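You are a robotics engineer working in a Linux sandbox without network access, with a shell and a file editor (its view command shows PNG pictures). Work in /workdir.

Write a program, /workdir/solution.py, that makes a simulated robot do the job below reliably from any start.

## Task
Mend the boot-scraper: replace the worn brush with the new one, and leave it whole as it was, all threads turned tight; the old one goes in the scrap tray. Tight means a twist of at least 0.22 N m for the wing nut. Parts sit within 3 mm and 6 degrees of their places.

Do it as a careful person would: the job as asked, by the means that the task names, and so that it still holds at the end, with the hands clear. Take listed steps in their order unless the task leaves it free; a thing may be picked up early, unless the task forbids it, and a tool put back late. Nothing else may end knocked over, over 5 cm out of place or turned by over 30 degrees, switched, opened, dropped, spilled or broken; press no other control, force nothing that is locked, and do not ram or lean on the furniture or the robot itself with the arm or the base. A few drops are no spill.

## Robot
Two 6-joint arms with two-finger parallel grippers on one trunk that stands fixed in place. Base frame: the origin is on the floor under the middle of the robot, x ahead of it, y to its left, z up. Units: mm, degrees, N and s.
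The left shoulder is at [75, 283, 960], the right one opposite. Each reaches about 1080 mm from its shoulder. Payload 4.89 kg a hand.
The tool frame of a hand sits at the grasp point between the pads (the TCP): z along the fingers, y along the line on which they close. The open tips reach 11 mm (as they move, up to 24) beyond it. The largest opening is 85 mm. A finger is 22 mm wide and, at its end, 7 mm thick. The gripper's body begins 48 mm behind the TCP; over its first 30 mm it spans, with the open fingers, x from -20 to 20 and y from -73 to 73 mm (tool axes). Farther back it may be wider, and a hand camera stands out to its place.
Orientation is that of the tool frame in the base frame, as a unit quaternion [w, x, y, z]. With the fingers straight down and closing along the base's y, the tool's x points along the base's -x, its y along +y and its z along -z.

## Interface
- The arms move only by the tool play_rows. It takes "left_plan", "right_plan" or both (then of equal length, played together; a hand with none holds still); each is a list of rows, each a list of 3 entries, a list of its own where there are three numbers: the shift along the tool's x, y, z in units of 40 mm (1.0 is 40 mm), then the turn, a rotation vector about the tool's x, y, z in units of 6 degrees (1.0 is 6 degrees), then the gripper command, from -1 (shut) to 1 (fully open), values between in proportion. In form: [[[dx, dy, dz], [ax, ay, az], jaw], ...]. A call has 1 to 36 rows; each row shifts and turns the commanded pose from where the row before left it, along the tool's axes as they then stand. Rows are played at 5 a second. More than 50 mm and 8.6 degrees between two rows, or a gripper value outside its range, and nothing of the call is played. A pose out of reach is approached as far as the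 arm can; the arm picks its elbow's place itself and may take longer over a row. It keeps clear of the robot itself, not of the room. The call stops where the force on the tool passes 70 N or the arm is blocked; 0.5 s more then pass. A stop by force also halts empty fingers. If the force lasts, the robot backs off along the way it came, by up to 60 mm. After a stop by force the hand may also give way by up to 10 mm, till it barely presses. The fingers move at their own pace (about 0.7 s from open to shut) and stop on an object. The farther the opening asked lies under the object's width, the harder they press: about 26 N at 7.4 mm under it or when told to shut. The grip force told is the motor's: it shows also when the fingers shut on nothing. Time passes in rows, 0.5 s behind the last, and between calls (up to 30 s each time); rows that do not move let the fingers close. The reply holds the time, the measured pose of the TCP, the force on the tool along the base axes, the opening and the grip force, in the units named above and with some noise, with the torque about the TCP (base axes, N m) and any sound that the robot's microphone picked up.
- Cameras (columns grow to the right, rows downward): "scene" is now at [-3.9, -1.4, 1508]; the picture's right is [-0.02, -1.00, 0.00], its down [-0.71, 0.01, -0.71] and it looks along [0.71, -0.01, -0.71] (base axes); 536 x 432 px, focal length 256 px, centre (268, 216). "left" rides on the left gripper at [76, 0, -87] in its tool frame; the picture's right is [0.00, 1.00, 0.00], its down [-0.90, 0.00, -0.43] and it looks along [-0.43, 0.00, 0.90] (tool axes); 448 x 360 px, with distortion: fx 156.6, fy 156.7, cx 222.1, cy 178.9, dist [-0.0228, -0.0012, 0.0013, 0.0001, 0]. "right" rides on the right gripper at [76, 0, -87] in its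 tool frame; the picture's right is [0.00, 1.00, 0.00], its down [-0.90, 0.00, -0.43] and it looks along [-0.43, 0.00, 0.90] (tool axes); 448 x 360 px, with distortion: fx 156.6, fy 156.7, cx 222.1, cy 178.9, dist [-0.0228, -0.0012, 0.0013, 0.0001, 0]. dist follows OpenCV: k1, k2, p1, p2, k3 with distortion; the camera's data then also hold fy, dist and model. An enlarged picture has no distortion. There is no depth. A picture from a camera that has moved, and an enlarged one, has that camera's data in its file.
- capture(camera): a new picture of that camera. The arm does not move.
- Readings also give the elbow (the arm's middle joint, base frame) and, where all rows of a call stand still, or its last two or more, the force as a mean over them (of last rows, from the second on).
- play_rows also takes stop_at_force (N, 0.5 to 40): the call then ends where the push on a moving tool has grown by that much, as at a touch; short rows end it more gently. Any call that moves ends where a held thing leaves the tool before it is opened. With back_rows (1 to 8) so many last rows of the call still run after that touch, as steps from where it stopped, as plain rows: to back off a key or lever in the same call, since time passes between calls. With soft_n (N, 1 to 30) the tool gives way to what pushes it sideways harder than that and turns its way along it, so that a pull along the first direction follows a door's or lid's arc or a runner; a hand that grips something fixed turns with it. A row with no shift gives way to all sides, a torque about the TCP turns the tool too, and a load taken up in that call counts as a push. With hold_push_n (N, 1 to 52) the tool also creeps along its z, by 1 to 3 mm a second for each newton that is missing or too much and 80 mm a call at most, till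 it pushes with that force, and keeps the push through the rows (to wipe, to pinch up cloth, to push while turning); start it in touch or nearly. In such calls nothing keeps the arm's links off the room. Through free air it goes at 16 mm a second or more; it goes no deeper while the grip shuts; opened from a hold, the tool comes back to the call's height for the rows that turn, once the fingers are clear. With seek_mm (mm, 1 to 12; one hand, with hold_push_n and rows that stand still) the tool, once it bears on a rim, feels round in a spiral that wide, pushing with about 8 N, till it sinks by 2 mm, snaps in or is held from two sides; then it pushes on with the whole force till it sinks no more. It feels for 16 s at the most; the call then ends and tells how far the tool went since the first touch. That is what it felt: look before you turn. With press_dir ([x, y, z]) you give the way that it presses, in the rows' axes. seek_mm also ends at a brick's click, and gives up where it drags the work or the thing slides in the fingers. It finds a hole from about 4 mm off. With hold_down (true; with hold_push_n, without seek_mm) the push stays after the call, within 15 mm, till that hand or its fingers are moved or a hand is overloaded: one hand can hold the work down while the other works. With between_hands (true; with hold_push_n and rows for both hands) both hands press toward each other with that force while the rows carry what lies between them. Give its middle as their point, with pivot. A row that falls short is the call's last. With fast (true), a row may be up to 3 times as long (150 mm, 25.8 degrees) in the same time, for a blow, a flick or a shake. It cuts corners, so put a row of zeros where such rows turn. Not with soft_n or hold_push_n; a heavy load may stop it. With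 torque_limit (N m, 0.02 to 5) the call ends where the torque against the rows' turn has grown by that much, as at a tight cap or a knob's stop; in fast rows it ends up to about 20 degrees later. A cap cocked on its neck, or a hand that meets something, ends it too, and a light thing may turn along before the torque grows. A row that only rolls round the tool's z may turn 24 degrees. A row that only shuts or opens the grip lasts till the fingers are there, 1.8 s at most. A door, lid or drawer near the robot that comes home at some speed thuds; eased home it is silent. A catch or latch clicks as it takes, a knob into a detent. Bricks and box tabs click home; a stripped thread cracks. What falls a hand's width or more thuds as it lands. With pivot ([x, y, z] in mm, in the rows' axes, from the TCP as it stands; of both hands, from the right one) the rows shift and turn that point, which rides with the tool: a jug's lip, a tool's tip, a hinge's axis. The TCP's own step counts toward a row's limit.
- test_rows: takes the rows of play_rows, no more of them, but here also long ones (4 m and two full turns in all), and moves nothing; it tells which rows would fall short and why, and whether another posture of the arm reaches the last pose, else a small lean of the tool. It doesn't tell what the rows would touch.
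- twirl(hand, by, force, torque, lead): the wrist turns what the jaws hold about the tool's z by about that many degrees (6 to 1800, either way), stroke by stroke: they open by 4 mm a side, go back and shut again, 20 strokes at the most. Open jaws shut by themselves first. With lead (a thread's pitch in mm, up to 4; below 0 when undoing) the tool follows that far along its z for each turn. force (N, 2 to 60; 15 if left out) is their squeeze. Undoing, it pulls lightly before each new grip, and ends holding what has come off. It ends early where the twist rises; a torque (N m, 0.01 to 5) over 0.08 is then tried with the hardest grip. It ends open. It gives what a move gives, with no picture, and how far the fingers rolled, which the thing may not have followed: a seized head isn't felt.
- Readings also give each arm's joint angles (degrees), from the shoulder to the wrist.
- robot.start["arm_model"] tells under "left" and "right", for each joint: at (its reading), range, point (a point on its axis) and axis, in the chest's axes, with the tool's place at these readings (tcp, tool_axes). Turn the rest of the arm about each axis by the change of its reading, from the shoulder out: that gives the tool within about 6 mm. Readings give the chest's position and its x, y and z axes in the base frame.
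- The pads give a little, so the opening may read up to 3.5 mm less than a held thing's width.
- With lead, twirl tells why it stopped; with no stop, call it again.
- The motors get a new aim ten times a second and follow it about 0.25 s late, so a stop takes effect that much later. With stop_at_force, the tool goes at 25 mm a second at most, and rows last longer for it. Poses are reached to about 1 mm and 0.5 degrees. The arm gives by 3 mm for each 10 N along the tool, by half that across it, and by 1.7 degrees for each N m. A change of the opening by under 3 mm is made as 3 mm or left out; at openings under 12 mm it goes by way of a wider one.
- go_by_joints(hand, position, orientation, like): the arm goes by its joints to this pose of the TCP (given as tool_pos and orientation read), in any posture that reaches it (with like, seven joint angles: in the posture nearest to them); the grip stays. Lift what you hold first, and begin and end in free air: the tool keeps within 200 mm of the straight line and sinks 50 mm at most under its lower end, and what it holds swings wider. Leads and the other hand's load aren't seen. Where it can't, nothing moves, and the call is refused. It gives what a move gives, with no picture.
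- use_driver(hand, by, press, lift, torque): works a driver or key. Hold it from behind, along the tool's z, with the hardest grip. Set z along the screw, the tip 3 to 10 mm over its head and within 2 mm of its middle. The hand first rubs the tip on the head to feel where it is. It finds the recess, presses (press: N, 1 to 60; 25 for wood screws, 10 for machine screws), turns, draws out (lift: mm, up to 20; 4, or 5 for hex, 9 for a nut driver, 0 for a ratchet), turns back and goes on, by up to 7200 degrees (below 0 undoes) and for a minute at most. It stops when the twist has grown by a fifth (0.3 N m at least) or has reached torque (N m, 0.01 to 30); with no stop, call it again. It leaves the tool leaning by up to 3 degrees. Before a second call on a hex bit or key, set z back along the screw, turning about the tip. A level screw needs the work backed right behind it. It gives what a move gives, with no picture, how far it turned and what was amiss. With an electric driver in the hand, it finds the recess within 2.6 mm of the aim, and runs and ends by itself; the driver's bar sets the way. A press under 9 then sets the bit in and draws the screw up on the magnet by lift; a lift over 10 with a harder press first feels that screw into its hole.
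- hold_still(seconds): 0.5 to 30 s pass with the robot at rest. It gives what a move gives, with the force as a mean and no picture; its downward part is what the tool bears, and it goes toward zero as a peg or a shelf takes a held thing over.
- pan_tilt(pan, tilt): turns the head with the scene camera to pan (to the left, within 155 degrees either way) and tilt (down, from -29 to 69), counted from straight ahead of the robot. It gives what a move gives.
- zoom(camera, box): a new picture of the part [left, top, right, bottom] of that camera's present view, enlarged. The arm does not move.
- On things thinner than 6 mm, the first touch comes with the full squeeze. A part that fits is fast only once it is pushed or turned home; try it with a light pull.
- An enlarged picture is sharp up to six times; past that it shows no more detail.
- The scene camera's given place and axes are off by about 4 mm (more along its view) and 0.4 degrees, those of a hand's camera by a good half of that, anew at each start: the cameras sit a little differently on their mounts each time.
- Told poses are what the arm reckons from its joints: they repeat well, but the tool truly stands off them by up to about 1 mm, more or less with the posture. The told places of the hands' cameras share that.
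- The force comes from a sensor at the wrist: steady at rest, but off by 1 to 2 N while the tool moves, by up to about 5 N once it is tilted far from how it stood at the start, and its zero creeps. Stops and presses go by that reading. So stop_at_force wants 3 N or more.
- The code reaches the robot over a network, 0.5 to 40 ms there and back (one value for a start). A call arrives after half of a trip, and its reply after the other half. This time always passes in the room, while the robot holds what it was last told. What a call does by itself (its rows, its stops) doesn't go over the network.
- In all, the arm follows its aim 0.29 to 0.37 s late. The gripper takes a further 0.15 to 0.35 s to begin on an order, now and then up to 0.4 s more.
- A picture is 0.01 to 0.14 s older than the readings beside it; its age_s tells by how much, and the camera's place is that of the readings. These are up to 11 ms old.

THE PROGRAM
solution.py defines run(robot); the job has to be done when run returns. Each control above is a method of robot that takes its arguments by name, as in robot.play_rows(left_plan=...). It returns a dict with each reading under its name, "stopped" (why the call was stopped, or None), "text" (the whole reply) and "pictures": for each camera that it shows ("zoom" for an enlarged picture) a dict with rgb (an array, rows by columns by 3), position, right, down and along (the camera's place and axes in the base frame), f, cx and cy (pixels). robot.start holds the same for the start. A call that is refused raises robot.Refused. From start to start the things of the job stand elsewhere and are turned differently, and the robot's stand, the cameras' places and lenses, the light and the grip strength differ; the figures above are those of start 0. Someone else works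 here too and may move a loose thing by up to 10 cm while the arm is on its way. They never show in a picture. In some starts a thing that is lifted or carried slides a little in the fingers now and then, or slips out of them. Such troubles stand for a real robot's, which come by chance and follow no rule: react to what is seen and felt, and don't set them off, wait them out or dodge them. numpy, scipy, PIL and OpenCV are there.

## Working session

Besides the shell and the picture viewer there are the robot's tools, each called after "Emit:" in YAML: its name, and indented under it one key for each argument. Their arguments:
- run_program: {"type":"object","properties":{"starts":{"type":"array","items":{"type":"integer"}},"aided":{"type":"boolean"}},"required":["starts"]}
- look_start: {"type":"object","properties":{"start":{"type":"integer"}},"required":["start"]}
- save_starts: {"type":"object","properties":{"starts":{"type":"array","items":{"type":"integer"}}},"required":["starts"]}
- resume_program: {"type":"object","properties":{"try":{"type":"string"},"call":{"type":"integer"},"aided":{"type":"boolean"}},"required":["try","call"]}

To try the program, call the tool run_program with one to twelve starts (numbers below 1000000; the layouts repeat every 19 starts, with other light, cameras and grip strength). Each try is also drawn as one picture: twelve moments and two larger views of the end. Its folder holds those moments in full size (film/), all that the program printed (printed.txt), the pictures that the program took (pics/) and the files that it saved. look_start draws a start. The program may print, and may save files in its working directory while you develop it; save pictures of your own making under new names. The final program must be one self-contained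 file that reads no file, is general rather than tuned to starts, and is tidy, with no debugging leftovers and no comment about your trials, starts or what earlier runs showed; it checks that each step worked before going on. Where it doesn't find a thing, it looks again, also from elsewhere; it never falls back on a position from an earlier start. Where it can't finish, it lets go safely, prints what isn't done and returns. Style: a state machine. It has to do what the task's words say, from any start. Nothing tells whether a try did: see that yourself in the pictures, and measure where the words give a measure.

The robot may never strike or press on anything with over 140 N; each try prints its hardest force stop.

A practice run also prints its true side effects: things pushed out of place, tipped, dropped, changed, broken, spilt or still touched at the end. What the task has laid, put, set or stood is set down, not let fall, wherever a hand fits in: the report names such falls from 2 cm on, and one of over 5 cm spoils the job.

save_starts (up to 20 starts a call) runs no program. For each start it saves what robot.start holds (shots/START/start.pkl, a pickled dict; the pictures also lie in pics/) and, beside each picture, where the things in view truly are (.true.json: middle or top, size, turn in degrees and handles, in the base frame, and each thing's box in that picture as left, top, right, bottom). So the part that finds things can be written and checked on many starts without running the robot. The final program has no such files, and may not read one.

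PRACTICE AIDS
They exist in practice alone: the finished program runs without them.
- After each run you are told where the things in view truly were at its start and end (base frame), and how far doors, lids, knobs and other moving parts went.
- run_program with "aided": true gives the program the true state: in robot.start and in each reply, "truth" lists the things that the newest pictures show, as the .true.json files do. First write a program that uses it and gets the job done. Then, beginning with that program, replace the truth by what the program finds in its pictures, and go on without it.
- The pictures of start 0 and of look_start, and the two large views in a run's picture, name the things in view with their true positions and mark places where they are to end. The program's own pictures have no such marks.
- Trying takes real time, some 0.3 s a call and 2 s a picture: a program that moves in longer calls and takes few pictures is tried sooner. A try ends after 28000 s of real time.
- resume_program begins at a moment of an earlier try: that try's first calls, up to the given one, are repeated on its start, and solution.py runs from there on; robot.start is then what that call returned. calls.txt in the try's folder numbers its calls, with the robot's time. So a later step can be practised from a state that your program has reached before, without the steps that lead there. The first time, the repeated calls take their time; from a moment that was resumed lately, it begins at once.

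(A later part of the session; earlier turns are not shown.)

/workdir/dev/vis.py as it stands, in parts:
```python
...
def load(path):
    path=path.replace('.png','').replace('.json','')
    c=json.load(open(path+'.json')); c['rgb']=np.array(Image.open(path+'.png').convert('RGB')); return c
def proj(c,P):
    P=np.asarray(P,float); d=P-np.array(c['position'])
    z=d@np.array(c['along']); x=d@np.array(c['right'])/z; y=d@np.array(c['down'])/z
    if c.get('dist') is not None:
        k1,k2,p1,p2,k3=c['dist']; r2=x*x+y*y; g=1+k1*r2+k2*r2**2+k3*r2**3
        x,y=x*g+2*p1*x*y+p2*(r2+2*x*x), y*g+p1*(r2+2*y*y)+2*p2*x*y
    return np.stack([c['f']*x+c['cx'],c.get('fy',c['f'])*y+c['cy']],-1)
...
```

View /workdir/pics/m.png

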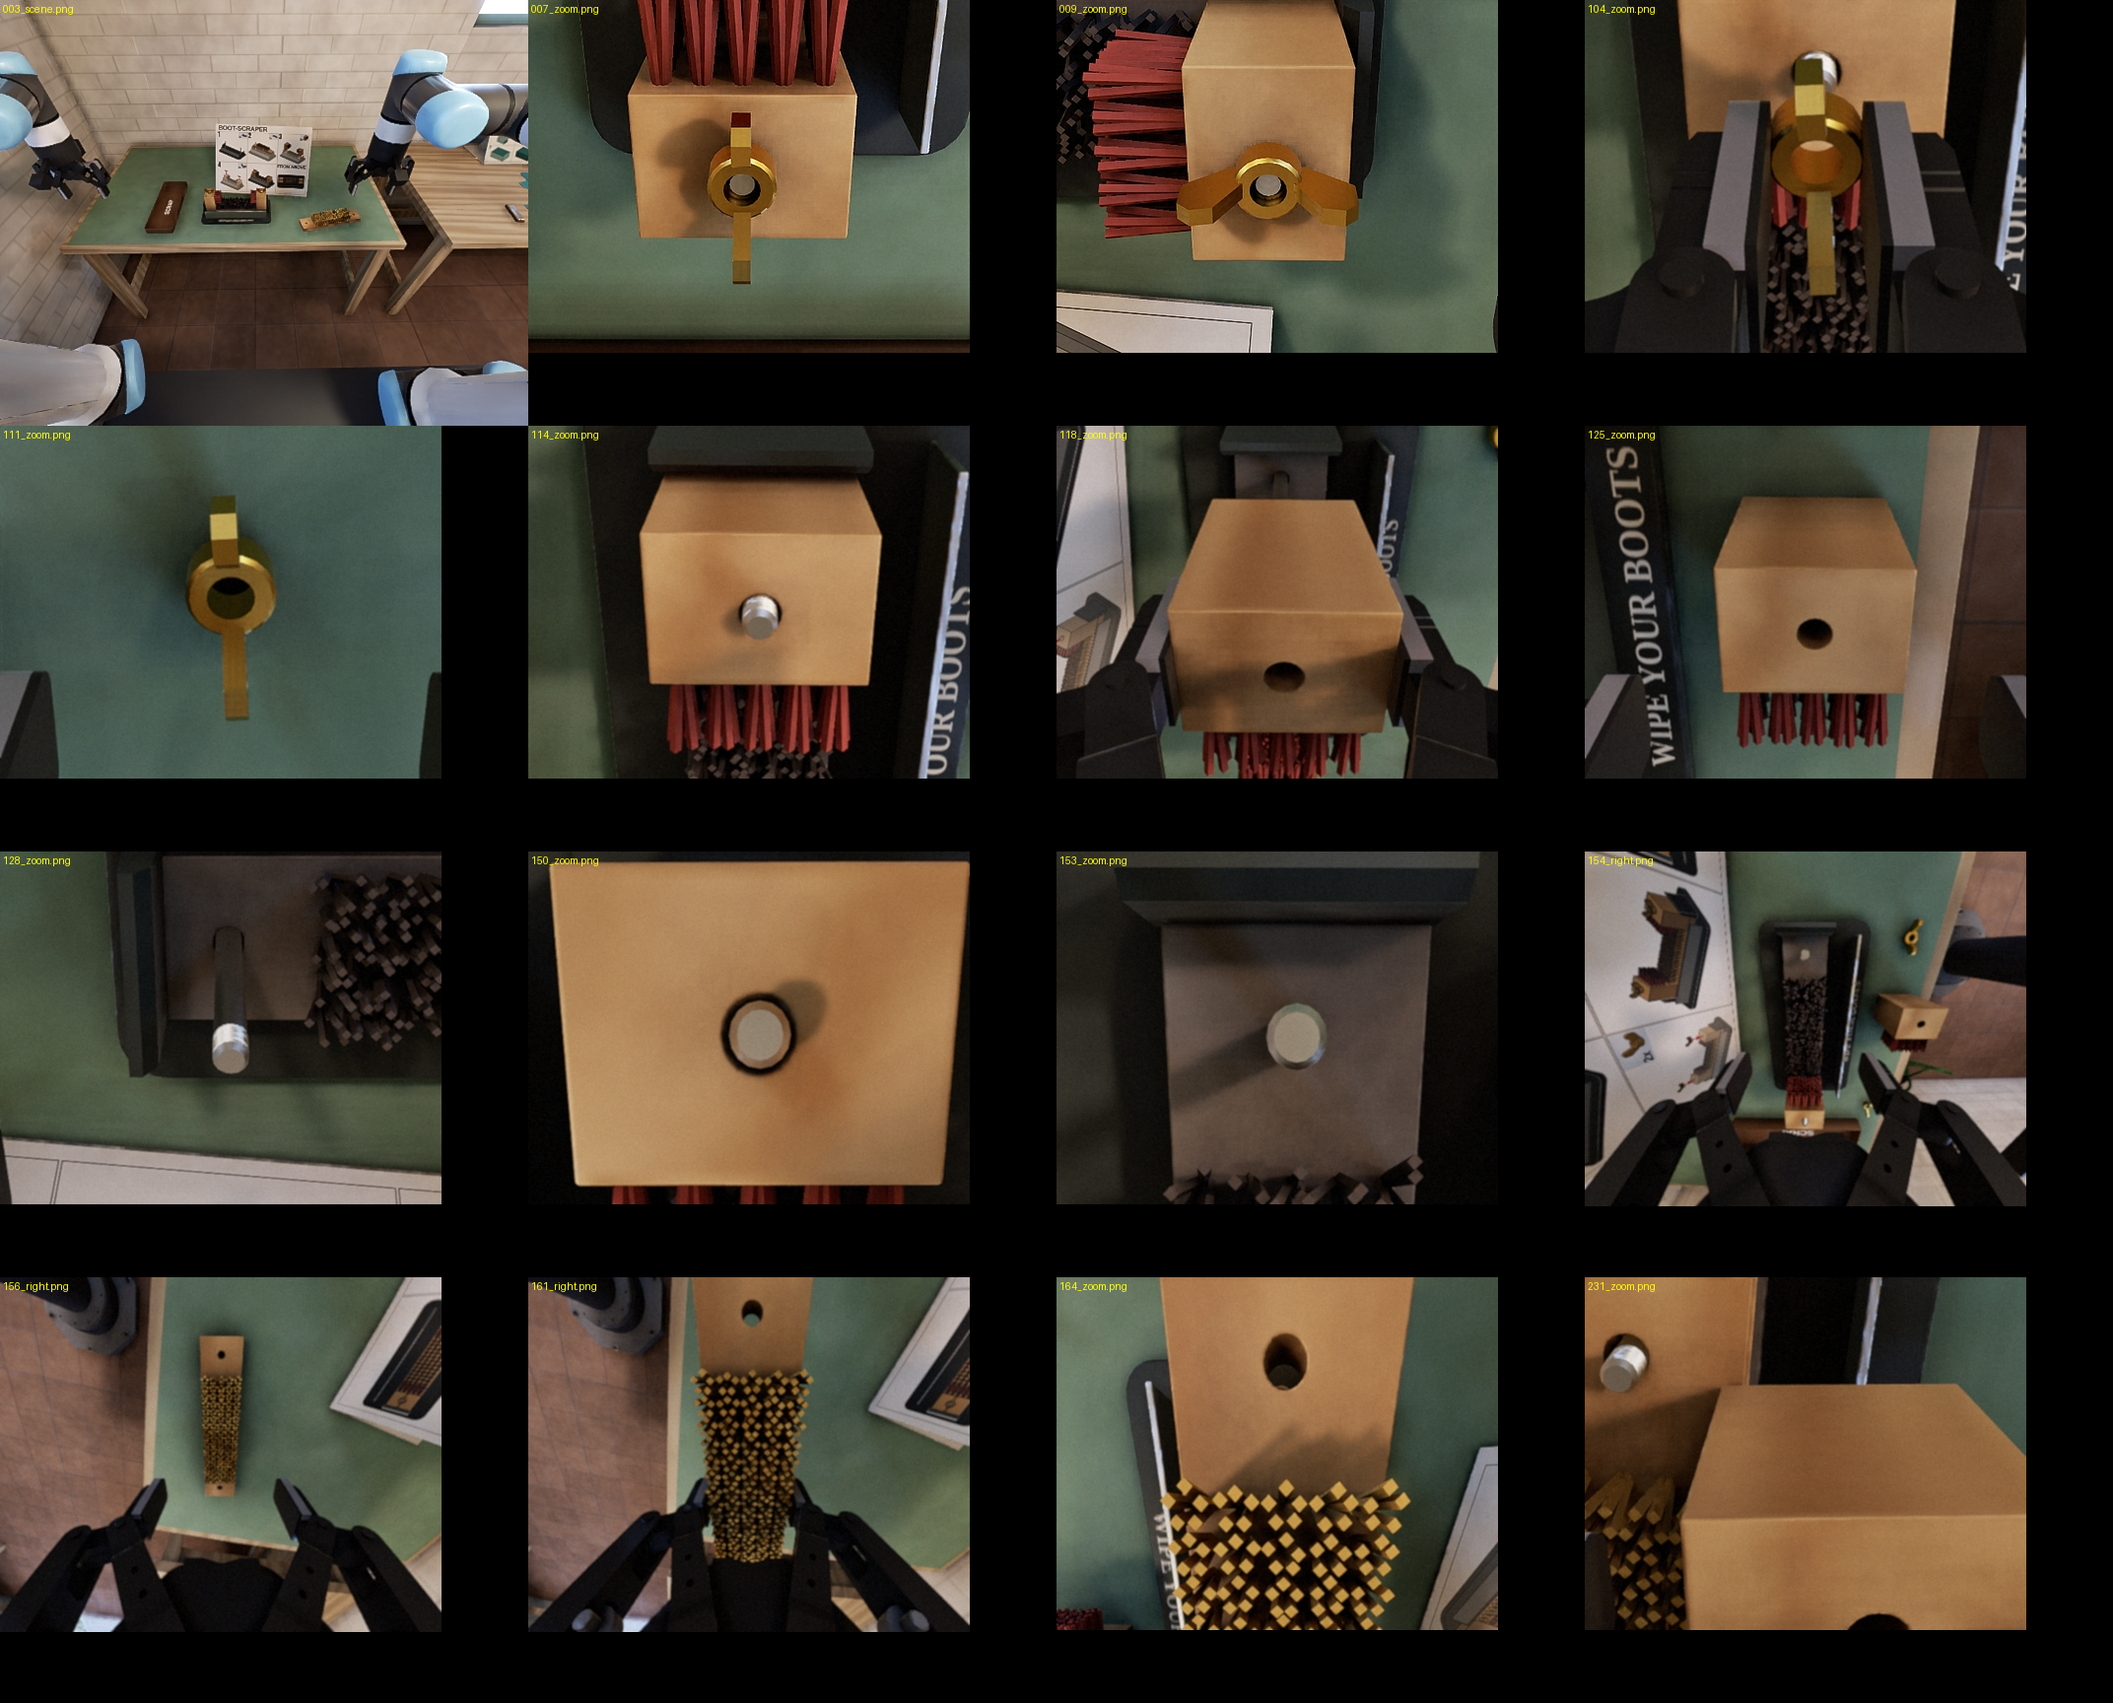

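```bash
mkdir -p /workdir/src; cd /workdir; cat > src/a_geom.py <<'E'
"""Mends a boot-scraper: the worn brush is exchanged for the new one.

Units are mm, degrees, N and N m. Poses are 4 x 4 matrices in the robot's base frame.
"""
import itertools

import cv2
import numpy as np
from scipy import ndimage
from scipy.spatial import ConvexHull
from scipy.spatial.transform import Rotation


# ---------------------------------------------------------------- poses

def pose(position=(0, 0, 0), turn=(0, 0, 0)):
    """A pose from a position and a rotation vector."""
    matrix = np.eye(4)
    matrix[:3, :3] = cv2.Rodrigues(np.radians(np.asarray(turn, float)))[0]
    matrix[:3, 3] = position
    return matrix


def upright(position, yaw):
    return pose(position, (0, 0, yaw))


def nudge(delta):
    return pose(delta[:3], delta[3:6])


def inverse(matrix):
    return np.linalg.inv(matrix)


def apply(matrix, points):
    return np.asarray(points, float) @ matrix[:3, :3].T + matrix[:3, 3]


def shifted(matrix, x=0.0, y=0.0, z=0.0):
    """The pose moved along the base's axes."""
    return pose((x, y, z)) @ matrix


def turn_of(matrix):
    return np.degrees(Rotation.from_matrix(matrix[:3, :3]).as_rotvec())


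def yaw_of(matrix):
    return np.degrees(np.arctan2(matrix[1, 0] - matrix[0, 1], matrix[0, 0] + matrix[1, 1]))


def tilt_of(matrix):
    return np.degrees(np.arccos(np.clip(matrix[2, 2], -1, 1)))


def wrap(angle, period=360.0):
    return (angle + period / 2) % period - period / 2


def distance(a, b):
    """The level distance between two poses."""
    return float(np.hypot(*(a[:2, 3] - b[:2, 3])))


E
cat > src/b_models.py <<'E'
# ---------------------------------------------------------------- shapes of the things

class Shape:
    """Convex solids, with samples on their edges and on their coloured faces."""

    def __init__(self, spacing):
        self.spacing = spacing
        self.solids = []
        self.corners = np.zeros((0, 3))
        self.edges = np.zeros((0, 6))
        self.patches = {}

    def solid(self, corners):
        self.solids.append(np.unique(ConvexHull(corners).equations.round(6), axis=0))
        self.corners = np.vstack([self.corners, corners])

    def line(self, a, b):
        a, b = np.asarray(a, float), np.asarray(b, float)
        length = np.linalg.norm(b - a)
        count = max(1, int(length / self.spacing))
        points = a + np.outer((np.arange(count) + 0.5) / count, b - a)
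        self.edges = np.vstack([self.edges, np.hstack([points, np.tile((b - a) / length, (count, 1))])])

    def circle(self, centre, radius, count=24):
        angles = np.arange(count) * 2 * np.pi / count
        outward = np.stack([np.cos(angles), np.sin(angles), 0 * angles], 1)
        points = centre + radius * outward
        self.edges = np.vstack([self.edges, np.hstack([points, np.cross([0, 0, 1], outward)])])
        return points

    def prism(self, outline, y0, y1, edged=True):
        """An outline in x and z, drawn out along y."""
        near, far = ([(x, y, z) for x, z in outline] for y in (y0, y1))
        self.solid(np.array(near + far, float))
        for i in range(len(outline) if edged else 0):
            self.line(near[i - 1], near[i])
            self.line(far[i - 1], far[i])
            self.line(near[i], far[i])

    def box(self, x, y, z, edged=True):
        self.prism([(x[0], z[0]), (x[1], z[0]), (x[1], z[1]), (x[0], z[1])], *y, edged)

    def patch(self, colour, x, y, z, step):
        """Marks a grid of points that show in one colour."""
        axes = [np.linspace(lo, hi, int((hi - lo) / step) + 1) for lo, hi in (x, y, z)]
        points = np.array(list(itertools.product(*axes)))
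        self.patches[colour] = np.vstack([self.patches.get(colour, np.zeros((0, 3))), points])


def hidden(points, eye, solids):
    """Which points have one of the solids between them and the eye."""
    covered = np.zeros(len(points), bool)
    for planes in solids:
        start = points @ planes[:, :3].T + planes[:, 3] + 0.12
        rate = (eye - points) @ planes[:, :3].T
        rate[np.abs(rate) < 1e-9] = 1e-9
        crossing = -start / rate
        enter = np.where(rate < 0, crossing, 0).max(1).clip(0)
        leave = np.where(rate > 0, crossing, 1).min(1).clip(None, 1)
        covered |= enter < leave
    return covered


E
cat > src/c_view.py <<'E'
# ---------------------------------------------------------------- pictures

class View:
    """A picture with its camera. `mount` corrects the camera's told pose, in the camera's axes."""

    def __init__(self, picture, mount=None, blockers=()):
        self.rgb = np.asarray(picture["rgb"], np.float32)
        self.told = np.eye(4)
        axes = np.array([picture["right"], picture["down"], picture["along"]], float).T
        self.told[:3, :3] = Rotation.from_matrix(axes).as_matrix()
        self.told[:3, 3] = picture["position"]
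        self.mount = np.zeros(6) if mount is None else mount
        self.focal = np.array([picture["f"], picture.get("fy") or picture["f"]], float)
        self.centre = np.array([picture["cx"], picture["cy"]], float) - 0.5
        self.dist = picture.get("dist")
        self.size = np.array(self.rgb.shape[1::-1])
        self.blockers = list(blockers)
        self.smooth = cv2.GaussianBlur(np.sqrt(self.rgb + 8), (0, 0), 0.8)

    def camera(self, mount=None):
        return self.told @ nudge(self.mount if mount is None else mount)

    def pixels(self, points, mount=None):
        local = apply(inverse(self.camera(mount)), points)
        flat = local[..., :2] / np.maximum(local[..., 2:], 1.0)
        if self.dist is not None:
            k1, k2, p1, p2, k3 = self.dist
            x, y = flat[..., 0].clip(-2.5, 2.5), flat[..., 1].clip(-2.5, 2.5)
            r2 = np.minimum(x * x + y * y, 6.0)
            gain = 1 + r2 * (k1 + r2 * (k2 + r2 * k3))
            flat = np.stack([x * gain + 2 * p1 * x * y + p2 * (r2 + 2 * x * x),
                             y * gain + 2 * p2 * x * y + p1 * (r2 + 2 * y * y)], -1)
        return flat * self.focal + self.centre

    def sees(self, points, margin=4):
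        """Which points lie in the picture and behind none of the blockers."""
        pixels = self.pixels(points)
        inside = ((pixels > margin) & (pixels < self.size - 1 - margin)).all(-1)
        return inside & ~hidden(points, self.camera()[:3, 3], self.blockers)

    def scale(self, point):
        """Pixels per mm at a point."""
        return self.focal[0] / max(apply(inverse(self.camera()), point)[2], 1.0)


def sample(image, pixels, border=cv2.BORDER_REPLICATE):
    """The image's values at an array of pixels."""
    flat = pixels.reshape(-1, 2).astype(np.float32)
    padded = np.vstack([flat, np.zeros((-len(flat) % 512, 2), np.float32)]).reshape(-1, 512, 2)
    values = cv2.remap(image, padded, None, cv2.INTER_LINEAR, borderMode=border)
    return values.reshape(-1, *image.shape[2:])[:len(flat)].reshape(pixels.shape[:-1] + image.shape[2:])


def placed(solids, at):
    """The solids' planes, carried to a pose."""
    return [planes @ inverse(at) for planes in solids]


def visible_edges(shape, at, view):
    """The shape's edge samples that the view shows, with their normals in the picture."""
    points, tangents = shape.edges[:, :3], shape.edges[:, 3:]
    eye = apply(inverse(at), view.camera()[:3, 3])
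    along = view.pixels(apply(at, points + 0.1 * tangents)) - view.pixels(apply(at, points))
    length = np.linalg.norm(along, axis=1)
    keep = ~hidden(points, eye, shape.solids) & view.sees(apply(at, points))
    keep &= length > 0.03 * view.scale(at[:3, 3])
    along = along[keep] / length[keep, None]
    return points[keep], np.stack([-along[:, 1], along[:, 0]], 1)


def edge_profiles(view, pixels, normals, reach):
    """The contrast along each normal, at offsets up to `reach` pixels either way."""
    offsets = np.arange(-reach - 1, reach + 1.01, 0.5)
    tangents = np.stack([normals[:, 1], -normals[:, 0]], 1)
    line = pixels[:, None] + offsets[:, None] * normals[:, None]
    colours = sum(sample(view.smooth, line + side * tangents[:, None]) for side in (-1.2, 0, 1.2)) / 3
    return offsets[1:-1], np.linalg.norm(colours[:, 2:] - colours[:, :-2], axis=2)


def nearest_edges(view, pixels, normals, reach):
    """For each pixel the offset of the likeliest edge along its normal, and how clear that is (0 to 1)."""
    offsets, contrast = edge_profiles(view, pixels, normals, np.ceil(reach))
    left, middle, right = contrast[:, :-2], contrast[:, 1:-1], contrast[:, 2:]
    clearness = (middle ** 2 / (middle ** 2 + 0.5 ** 2)) * ((middle >= left) & (middle > right))
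    merit = clearness * np.sqrt(middle) * np.exp(-1.5 * (offsets[1:-1] / reach) ** 2)
    pick = np.arange(len(pixels)), merit.argmax(1)
    bend = np.minimum(left[pick] - 2 * middle[pick] + right[pick], -1e-6)
    between = np.clip(0.5 * (left[pick] - right[pick]) / bend, -0.5, 0.5)
    return offsets[1:-1][pick[1]] + 0.5 * between, clearness[pick]


def fit_edges(shape, start, views, spread, reaches=(2.0, 1.2, 0.8, 0.5), mount_spread=None):
    """Moves the shape until its edges lie on those in the views.

    `spread` tells how far each of the six freedoms may stray from `start`, in the shape's axes;
    `reaches` are the search widths (mm) of the passes. With `mount_spread`, the views' shared mount
    correction is fitted as well. Returns the pose and the share of the edges that were matched.
    """
    spreads = np.concatenate([spread, [] if mount_spread is None else mount_spread]).clip(1e-4)
    state = np.zeros(len(spreads))
    if mount_spread is not None:
        state[6:] = views[0].mount
    matched = 0.0
    for reach in reaches:
        at, found = start @ nudge(state), []
        for view in views:
            points, normals = visible_edges(shape, at, view)
            if len(points) >= 6:
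                pixels, width = view.pixels(apply(at, points)), max(reach * view.scale(at[:3, 3]), 1.6)
                offsets, clearness = nearest_edges(view, pixels, normals, width)
                found.append((view, points, normals, pixels + offsets[:, None] * normals, clearness, width))
        if not found:
            return start, 0.0

        def misses(values):
            mount = None if mount_spread is None else values[6:]
            return np.concatenate([((view.pixels(apply(start @ nudge(values), points), mount) - goals)
                                    * normals).sum(1) / width for view, points, normals, goals, _, width in found])

        clearness = np.concatenate([entry[4] for entry in found])
        miss = misses(state)
        slopes = np.stack([(misses(state + 0.01 * unit) - miss) / 0.01 for unit in np.eye(len(state))], 1)
        step = np.zeros(len(state))
        for cut in (1.0, 0.7, 0.5, 0.4, 0.3, 0.3):
            weights = clearness / (1 + ((miss + slopes @ step) / cut) ** 2) ** 2
            step = -np.linalg.solve(slopes.T @ (slopes * weights[:, None]) + np.diag(spreads ** -2.0),
                                    slopes.T @ (weights * miss) + state / spreads ** 2)
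        state += step
        if mount_spread is not None:
            views[0].mount[:] = state[6:]
        matched = float(np.mean(clearness * (np.abs(miss + slopes @ step) < 0.6)))
    return start @ nudge(state), matched


def search_edges(shape, start, views, ranges, steps):
    """The pose on a grid round `start` (half widths and steps of the six freedoms) with most edge contrast."""
    grids = [np.linspace(-r, r, 2 * int(round(r / s)) + 1) if r else [0.0] for r, s in zip(ranges, steps)]
    shifts = np.array(list(itertools.product(*grids[:3])))
    turns = list(itertools.product(*grids[3:]))
    scores = np.zeros((len(turns), len(shifts)))
    for view in views:
        blur = max(0.35 * steps[0] * view.scale(start[:3, 3]), 0.5)
        dx, dy = (cv2.Sobel(view.smooth, cv2.CV_32F, *order, scale=0.125) for order in ((1, 0), (0, 1)))
        tensor = np.stack([(dx * dx).sum(2), (dx * dy).sum(2), (dy * dy).sum(2)], 2)
        tensor = cv2.GaussianBlur(tensor / (tensor[..., :1] + tensor[..., 2:] + 0.2), (0, 0), blur)
        for row, turn in zip(scores, turns):
            at = start @ pose(turn=turn)
            points, normals = visible_edges(shape, at, view)
            if len(points) < 6:
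                continue
            every = max(1, len(points) // 90)
            points, (nx, ny) = points[::every], normals[::every].T
            moved = apply(at, points)[None] + (shifts @ start[:3, :3].T)[:, None]
            values = sample(tensor, view.pixels(moved), cv2.BORDER_CONSTANT)
            across = values[..., 0] * nx * nx + 2 * values[..., 1] * nx * ny + values[..., 2] * ny * ny
            row += (2 * across - values[..., 0] - values[..., 2]).mean(1)
    turn, shift = np.unravel_index(scores.argmax(), scores.shape)
    return start @ pose(shifts[shift], turns[turn])


E
cat > dev/t1.py <<'E'
import sys; sys.path.insert(0,'dev')
from vis import load
from PIL import Image
exec(open('src/a_geom.py').read()+open('src/b_models.py').read()+open('src/c_view.py').read())
np.set_printoptions(precision=2,suppress=True,linewidth=200)
def overlay(view,items,k=2):
    im=cv2.resize(view.rgb.astype(np.uint8),None,fx=k,fy=k,interpolation=cv2.INTER_CUBIC)
    for shape,at in items:
        pts,_=visible_edges(shape,at,view)
        for p in view.pixels(apply(at,pts)): cv2.circle(im,(int(((p[0]+.5)*k-.5)*16),int(((p[1]+.5)*k-.5)*16)),20,(0,255,255),-1,cv2.LINE_AA,4)
    return im
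def sheet(ims,cols,out='pics/m.png'):
    h=max(i.shape[0] for i in ims); w=max(i.shape[1] for i in ims)
    W=np.zeros((h*((len(ims)+cols-1)//cols),w*cols,3),np.uint8)
    for k,i in enumerate(ims): W[(k//cols)*h:(k//cols)*h+i.shape[0],(k%cols)*w:(k%cols)*w+i.shape[1]]=i
    Image.fromarray(W).save(out)
def nut(p):
    s=Shape(1.5)
    H,Rb,c,r0,z0,r1,z1,z2,r2,r3,r4,z4,t=p
    s.solid(np.vstack([s.circle((0,0,0),8),s.circle((0,0,H-c),8),s.circle((0,0,H),8-c)])); s.circle((0,0,H),Rb)
    for g in (1,-1): s.prism([(g*r0,z0),(g*20,z1),(g*20,z2),(g*r2,22),(g*r3,22),(g*r4,z4)],-t,t)
    return s
def block(rh=5):
    s=Shape(3); s.box((-20,20),(-27,27),(0,70)); s.box((20,43),(-24,24),(27,66),False); return s
if __name__=='__main__':
    m=np.zeros(6)
    vs=[View(load(f'runs/011_start0/pics/{n:03d}_zoom'),m) for n in (7,9,12)]
    B=block(); at=upright((785,205,770),-90)
    for v in vs: print(fit_edges(B,search_edges(B,at,[v],(6,6,0,0,0,0),(.7,.7,1,1,1,1)),[v],(3,3,.1,0,0,1))[0][:3,3])
    at,q=fit_edges(B,at,vs,(3,3,.01,0,0,1),(5,4,3,2,1,.7,.5,.5),(2.5,2.5,2.5,.25,.25,.25)); print(at[:3,3],yaw_of(at),q,m)
    p=[11,4.4,1,6,2,20,14,19,18,13,6,11,2]
    sheet([overlay(v,[(B,at),(nut(p),at@pose((0,0,70)))],3)[200:1000,300:1100] for v in vs[:2]],2)
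E
python3 dev/t1.py
```

```text
[787.41 205.99 769.99]
[786.09 202.4  769.99]
[782.68 203.33 769.99]
[784.96 204.77 770.  ] -90.1250486736081 0.8006905317306519 [ 2.37 -1.   -1.45  0.01 -0.02 -0.05]
```

View /workdir/pics/m.png

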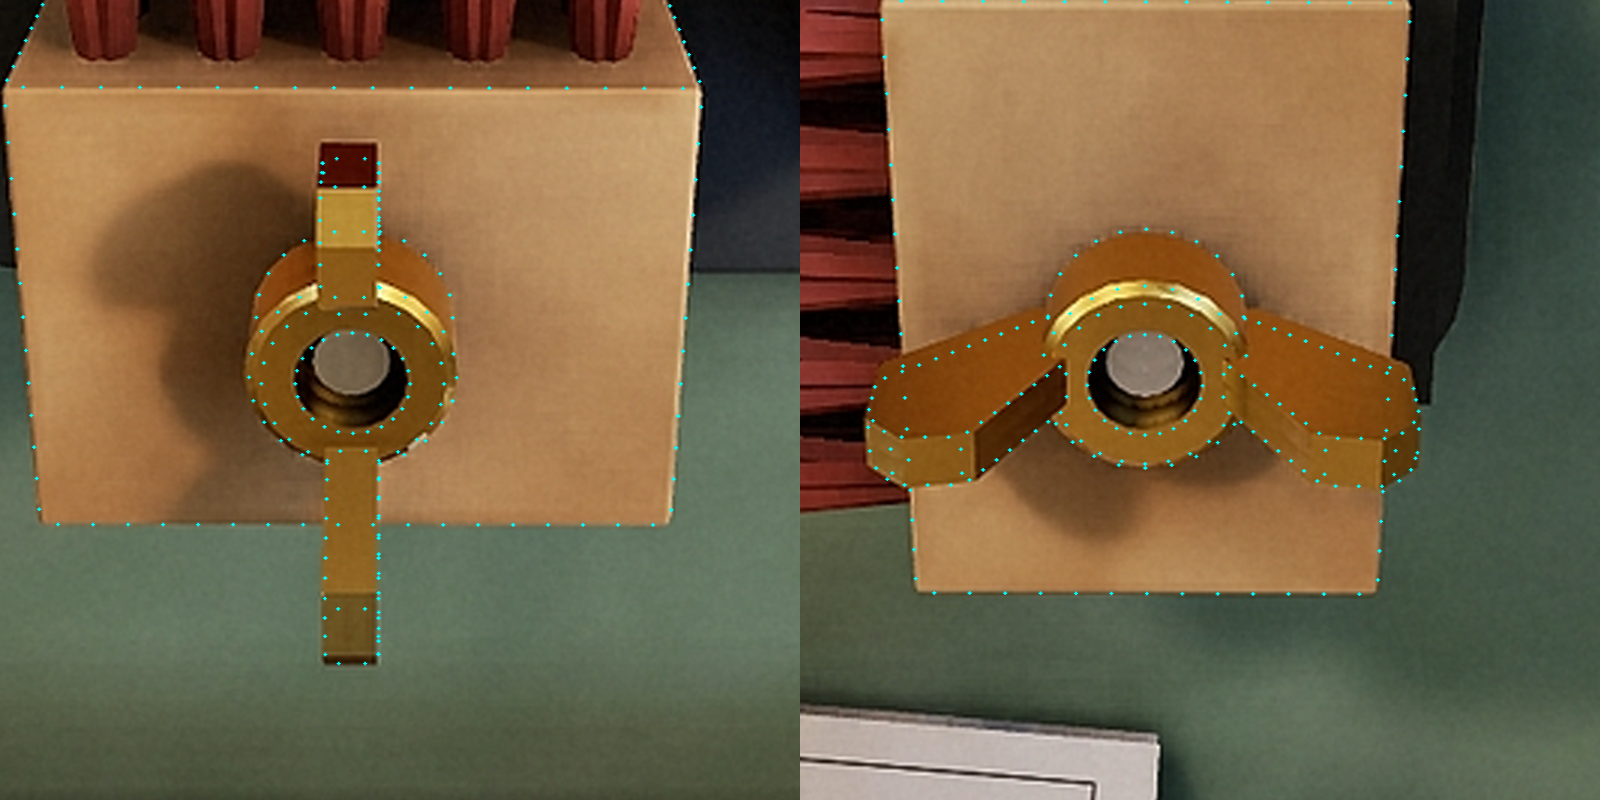

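```bash
cd /workdir && ls -la . src dev runs && cat src/a_geom.py src/b_models.py src/c_view.py
```

```text
.:
total 44
drwxr-xr-x  8 agent agent 4096 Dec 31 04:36 .
drwxr-xr-x 22 root  root  4096 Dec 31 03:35 ..
drwxr-xr-x  2 agent agent 4096 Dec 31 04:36 dev
drwxr-xr-x  2 agent agent 4096 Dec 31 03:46 pics
drwxr-xr-x 12 agent agent 4096 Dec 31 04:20 runs
drwxr-xr-x 21 agent agent 4096 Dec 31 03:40 shots
-rw-r--r--  1 agent agent 8725 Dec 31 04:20 solution.py
drwxr-xr-x  2 agent agent 4096 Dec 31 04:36 src
drwxr-xr-x  3 agent agent 4096 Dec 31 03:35 start0

dev:
total 32
drwxr-xr-x 2 agent agent 4096 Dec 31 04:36 .
drwxr-xr-x 8 agent agent 4096 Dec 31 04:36 ..
-rw-r--r-- 1 agent agent 5314 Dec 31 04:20 exp1.py
-rw-r--r-- 1 agent agent 3411 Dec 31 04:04 lib0.py
-rw-r--r-- 1 agent agent  543 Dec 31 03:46 mont.py
-rw-r--r-- 1 agent agent 1845 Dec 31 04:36 t1.py
-rw-r--r-- 1 agent agent 1844 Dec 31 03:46 vis.py

runs:
total 48
drwxr-xr-x 12 agent agent 4096 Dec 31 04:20 .
drwxr-xr-x  8 agent agent 4096 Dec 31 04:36 ..
drwxr-xr-x  4 agent agent 4096 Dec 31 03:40 002_start0
drwxr-xr-x  4 agent agent 4096 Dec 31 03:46 003_start0
drwxr-xr-x  4 agent agent 4096 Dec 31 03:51 004_start0
drwxr-xr-x  4 agent agent 4096 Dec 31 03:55 005_start0
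drwxr-xr-x  4 agent agent 4096 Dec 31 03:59 006_start0
drwxr-xr-x  4 agent agent 4096 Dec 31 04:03 007_start0
drwxr-xr-x  4 agent agent 4096 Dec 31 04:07 008_start0
drwxr-xr-x  4 agent agent 4096 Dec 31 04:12 009_start0
drwxr-xr-x  4 agent agent 4096 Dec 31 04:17 010_start0
drwxr-xr-x  4 agent agent 4096 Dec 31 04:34 011_start0

src:
total 28
drwxr-xr-x 2 agent agent 4096 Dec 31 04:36 .
drwxr-xr-x 8 agent agent 4096 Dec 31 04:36 ..
-rw-r--r-- 1 agent agent 1558 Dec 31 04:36 a_geom.py
-rw-r--r-- 1 agent agent 2673 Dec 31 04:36 b_models.py
-rw-r--r-- 1 agent agent 8539 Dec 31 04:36 c_view.py
"""Mends a boot-scraper: the worn brush is exchanged for the new one.

Units are mm, degrees, N and N m. Poses are 4 x 4 matrices in the robot's base frame.
"""
import itertools

import cv2
import numpy as np
from scipy import ndimage
from scipy.spatial import ConvexHull
from scipy.spatial.transform import Rotation


# ---------------------------------------------------------------- poses

def pose(position=(0, 0, 0), turn=(0, 0, 0)):
    """A pose from a position and a rotation vector."""
    matrix = np.eye(4)
    matrix[:3, :3] = cv2.Rodrigues(np.radians(np.asarray(turn, float)))[0]
    matrix[:3, 3] = position
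    return matrix


def upright(position, yaw):
    return pose(position, (0, 0, yaw))


def nudge(delta):
    return pose(delta[:3], delta[3:6])


def inverse(matrix):
    return np.linalg.inv(matrix)


def apply(matrix, points):
    return np.asarray(points, float) @ matrix[:3, :3].T + matrix[:3, 3]


def shifted(matrix, x=0.0, y=0.0, z=0.0):
    """The pose moved along the base's axes."""
    return pose((x, y, z)) @ matrix


def turn_of(matrix):
    return np.degrees(Rotation.from_matrix(matrix[:3, :3]).as_rotvec())


def yaw_of(matrix):
    return np.degrees(np.arctan2(matrix[1, 0] - matrix[0, 1], matrix[0, 0] + matrix[1, 1]))


def tilt_of(matrix):
    return np.degrees(np.arccos(np.clip(matrix[2, 2], -1, 1)))


def wrap(angle, period=360.0):
    return (angle + period / 2) % period - period / 2


def distance(a, b):
    """The level distance between two poses."""
    return float(np.hypot(*(a[:2, 3] - b[:2, 3])))


# ---------------------------------------------------------------- shapes of the things

class Shape:
    """Convex solids, with samples on their edges and on their coloured faces."""

    def __init__(self, spacing):
        self.spacing = spacing
        self.solids = []
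        self.corners = np.zeros((0, 3))
        self.edges = np.zeros((0, 6))
        self.patches = {}

    def solid(self, corners):
        self.solids.append(np.unique(ConvexHull(corners).equations.round(6), axis=0))
        self.corners = np.vstack([self.corners, corners])

    def line(self, a, b):
        a, b = np.asarray(a, float), np.asarray(b, float)
        length = np.linalg.norm(b - a)
        count = max(1, int(length / self.spacing))
        points = a + np.outer((np.arange(count) + 0.5) / count, b - a)
        self.edges = np.vstack([self.edges, np.hstack([points, np.tile((b - a) / length, (count, 1))])])

    def circle(self, centre, radius, count=24):
        angles = np.arange(count) * 2 * np.pi / count
        outward = np.stack([np.cos(angles), np.sin(angles), 0 * angles], 1)
        points = centre + radius * outward
        self.edges = np.vstack([self.edges, np.hstack([points, np.cross([0, 0, 1], outward)])])
        return points

    def prism(self, outline, y0, y1, edged=True):
        """An outline in x and z, drawn out along y."""
        near, far = ([(x, y, z) for x, z in outline] for y in (y0, y1))
        self.solid(np.array(near + far, float))
        for i in range(len(outline) if edged else 0):
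            self.line(near[i - 1], near[i])
            self.line(far[i - 1], far[i])
            self.line(near[i], far[i])

    def box(self, x, y, z, edged=True):
        self.prism([(x[0], z[0]), (x[1], z[0]), (x[1], z[1]), (x[0], z[1])], *y, edged)

    def patch(self, colour, x, y, z, step):
        """Marks a grid of points that show in one colour."""
        axes = [np.linspace(lo, hi, int((hi - lo) / step) + 1) for lo, hi in (x, y, z)]
        points = np.array(list(itertools.product(*axes)))
        self.patches[colour] = np.vstack([self.patches.get(colour, np.zeros((0, 3))), points])


def hidden(points, eye, solids):
    """Which points have one of the solids between them and the eye."""
    covered = np.zeros(len(points), bool)
    for planes in solids:
        start = points @ planes[:, :3].T + planes[:, 3] + 0.12
        rate = (eye - points) @ planes[:, :3].T
        rate[np.abs(rate) < 1e-9] = 1e-9
        crossing = -start / rate
        enter = np.where(rate < 0, crossing, 0).max(1).clip(0)
        leave = np.where(rate > 0, crossing, 1).min(1).clip(None, 1)
        covered |= enter < leave
    return covered


# ---------------------------------------------------------------- pictures

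class View:
    """A picture with its camera. `mount` corrects the camera's told pose, in the camera's axes."""

    def __init__(self, picture, mount=None, blockers=()):
        self.rgb = np.asarray(picture["rgb"], np.float32)
        self.told = np.eye(4)
        axes = np.array([picture["right"], picture["down"], picture["along"]], float).T
        self.told[:3, :3] = Rotation.from_matrix(axes).as_matrix()
        self.told[:3, 3] = picture["position"]
        self.mount = np.zeros(6) if mount is None else mount
        self.focal = np.array([picture["f"], picture.get("fy") or picture["f"]], float)
        self.centre = np.array([picture["cx"], picture["cy"]], float) - 0.5
        self.dist = picture.get("dist")
        self.size = np.array(self.rgb.shape[1::-1])
        self.blockers = list(blockers)
        self.smooth = cv2.GaussianBlur(np.sqrt(self.rgb + 8), (0, 0), 0.8)

    def camera(self, mount=None):
        return self.told @ nudge(self.mount if mount is None else mount)

    def pixels(self, points, mount=None):
        local = apply(inverse(self.camera(mount)), points)
        flat = local[..., :2] / np.maximum(local[..., 2:], 1.0)
        if self.dist is not None:
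            k1, k2, p1, p2, k3 = self.dist
            x, y = flat[..., 0].clip(-2.5, 2.5), flat[..., 1].clip(-2.5, 2.5)
            r2 = np.minimum(x * x + y * y, 6.0)
            gain = 1 + r2 * (k1 + r2 * (k2 + r2 * k3))
            flat = np.stack([x * gain + 2 * p1 * x * y + p2 * (r2 + 2 * x * x),
                             y * gain + 2 * p2 * x * y + p1 * (r2 + 2 * y * y)], -1)
        return flat * self.focal + self.centre

    def sees(self, points, margin=4):
        """Which points lie in the picture and behind none of the blockers."""
        pixels = self.pixels(points)
        inside = ((pixels > margin) & (pixels < self.size - 1 - margin)).all(-1)
        return inside & ~hidden(points, self.camera()[:3, 3], self.blockers)

    def scale(self, point):
        """Pixels per mm at a point."""
        return self.focal[0] / max(apply(inverse(self.camera()), point)[2], 1.0)


def sample(image, pixels, border=cv2.BORDER_REPLICATE):
    """The image's values at an array of pixels."""
    flat = pixels.reshape(-1, 2).astype(np.float32)
    padded = np.vstack([flat, np.zeros((-len(flat) % 512, 2), np.float32)]).reshape(-1, 512, 2)
    values = cv2.remap(image, padded, None, cv2.INTER_LINEAR, borderMode=border)
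    return values.reshape(-1, *image.shape[2:])[:len(flat)].reshape(pixels.shape[:-1] + image.shape[2:])


def placed(solids, at):
    """The solids' planes, carried to a pose."""
    return [planes @ inverse(at) for planes in solids]


def visible_edges(shape, at, view):
    """The shape's edge samples that the view shows, with their normals in the picture."""
    points, tangents = shape.edges[:, :3], shape.edges[:, 3:]
    eye = apply(inverse(at), view.camera()[:3, 3])
    along = view.pixels(apply(at, points + 0.1 * tangents)) - view.pixels(apply(at, points))
    length = np.linalg.norm(along, axis=1)
    keep = ~hidden(points, eye, shape.solids) & view.sees(apply(at, points))
    keep &= length > 0.03 * view.scale(at[:3, 3])
    along = along[keep] / length[keep, None]
    return points[keep], np.stack([-along[:, 1], along[:, 0]], 1)


def edge_profiles(view, pixels, normals, reach):
    """The contrast along each normal, at offsets up to `reach` pixels either way."""
    offsets = np.arange(-reach - 1, reach + 1.01, 0.5)
    tangents = np.stack([normals[:, 1], -normals[:, 0]], 1)
    line = pixels[:, None] + offsets[:, None] * normals[:, None]
    colours = sum(sample(view.smooth, line + side * tangents[:, None]) for side in (-1.2, 0, 1.2)) / 3
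    return offsets[1:-1], np.linalg.norm(colours[:, 2:] - colours[:, :-2], axis=2)


def nearest_edges(view, pixels, normals, reach):
    """For each pixel the offset of the likeliest edge along its normal, and how clear that is (0 to 1)."""
    offsets, contrast = edge_profiles(view, pixels, normals, np.ceil(reach))
    left, middle, right = contrast[:, :-2], contrast[:, 1:-1], contrast[:, 2:]
    clearness = (middle ** 2 / (middle ** 2 + 0.5 ** 2)) * ((middle >= left) & (middle > right))
    merit = clearness * np.sqrt(middle) * np.exp(-1.5 * (offsets[1:-1] / reach) ** 2)
    pick = np.arange(len(pixels)), merit.argmax(1)
    bend = np.minimum(left[pick] - 2 * middle[pick] + right[pick], -1e-6)
    between = np.clip(0.5 * (left[pick] - right[pick]) / bend, -0.5, 0.5)
    return offsets[1:-1][pick[1]] + 0.5 * between, clearness[pick]


def fit_edges(shape, start, views, spread, reaches=(2.0, 1.2, 0.8, 0.5), mount_spread=None):
    """Moves the shape until its edges lie on those in the views.

    `spread` tells how far each of the six freedoms may stray from `start`, in the shape's axes;
    `reaches` are the search widths (mm) of the passes. With `mount_spread`, the views' shared mount
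    correction is fitted as well. Returns the pose and the share of the edges that were matched.
    """
    spreads = np.concatenate([spread, [] if mount_spread is None else mount_spread]).clip(1e-4)
    state = np.zeros(len(spreads))
    if mount_spread is not None:
        state[6:] = views[0].mount
    matched = 0.0
    for reach in reaches:
        at, found = start @ nudge(state), []
        for view in views:
            points, normals = visible_edges(shape, at, view)
            if len(points) >= 6:
                pixels, width = view.pixels(apply(at, points)), max(reach * view.scale(at[:3, 3]), 1.6)
                offsets, clearness = nearest_edges(view, pixels, normals, width)
                found.append((view, points, normals, pixels + offsets[:, None] * normals, clearness, width))
        if not found:
            return start, 0.0

        def misses(values):
            mount = None if mount_spread is None else values[6:]
            return np.concatenate([((view.pixels(apply(start @ nudge(values), points), mount) - goals)
                                    * normals).sum(1) / width for view, points, normals, goals, _, width in found])

        clearness = np.concatenate([entry[4] for entry in found])
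        miss = misses(state)
        slopes = np.stack([(misses(state + 0.01 * unit) - miss) / 0.01 for unit in np.eye(len(state))], 1)
        step = np.zeros(len(state))
        for cut in (1.0, 0.7, 0.5, 0.4, 0.3, 0.3):
            weights = clearness / (1 + ((miss + slopes @ step) / cut) ** 2) ** 2
            step = -np.linalg.solve(slopes.T @ (slopes * weights[:, None]) + np.diag(spreads ** -2.0),
                                    slopes.T @ (weights * miss) + state / spreads ** 2)
        state += step
        if mount_spread is not None:
            views[0].mount[:] = state[6:]
        matched = float(np.mean(clearness * (np.abs(miss + slopes @ step) < 0.6)))
    return start @ nudge(state), matched


def search_edges(shape, start, views, ranges, steps):
    """The pose on a grid round `start` (half widths and steps of the six freedoms) with most edge contrast."""
    grids = [np.linspace(-r, r, 2 * int(round(r / s)) + 1) if r else [0.0] for r, s in zip(ranges, steps)]
    shifts = np.array(list(itertools.product(*grids[:3])))
    turns = list(itertools.product(*grids[3:]))
    scores = np.zeros((len(turns), len(shifts)))
    for view in views:
        blur = max(0.35 * steps[0] * view.scale(start[:3, 3]), 0.5)
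        dx, dy = (cv2.Sobel(view.smooth, cv2.CV_32F, *order, scale=0.125) for order in ((1, 0), (0, 1)))
        tensor = np.stack([(dx * dx).sum(2), (dx * dy).sum(2), (dy * dy).sum(2)], 2)
        tensor = cv2.GaussianBlur(tensor / (tensor[..., :1] + tensor[..., 2:] + 0.2), (0, 0), blur)
        for row, turn in zip(scores, turns):
            at = start @ pose(turn=turn)
            points, normals = visible_edges(shape, at, view)
            if len(points) < 6:
                continue
            every = max(1, len(points) // 90)
            points, (nx, ny) = points[::every], normals[::every].T
            moved = apply(at, points)[None] + (shifts @ start[:3, :3].T)[:, None]
            values = sample(tensor, view.pixels(moved), cv2.BORDER_CONSTANT)
            across = values[..., 0] * nx * nx + 2 * values[..., 1] * nx * ny + values[..., 2] * ny * ny
            row += (2 * across - values[..., 0] - values[..., 2]).mean(1)
    turn, shift = np.unravel_index(scores.argmax(), scores.shape)
    return start @ pose(shifts[shift], turns[turn])
```

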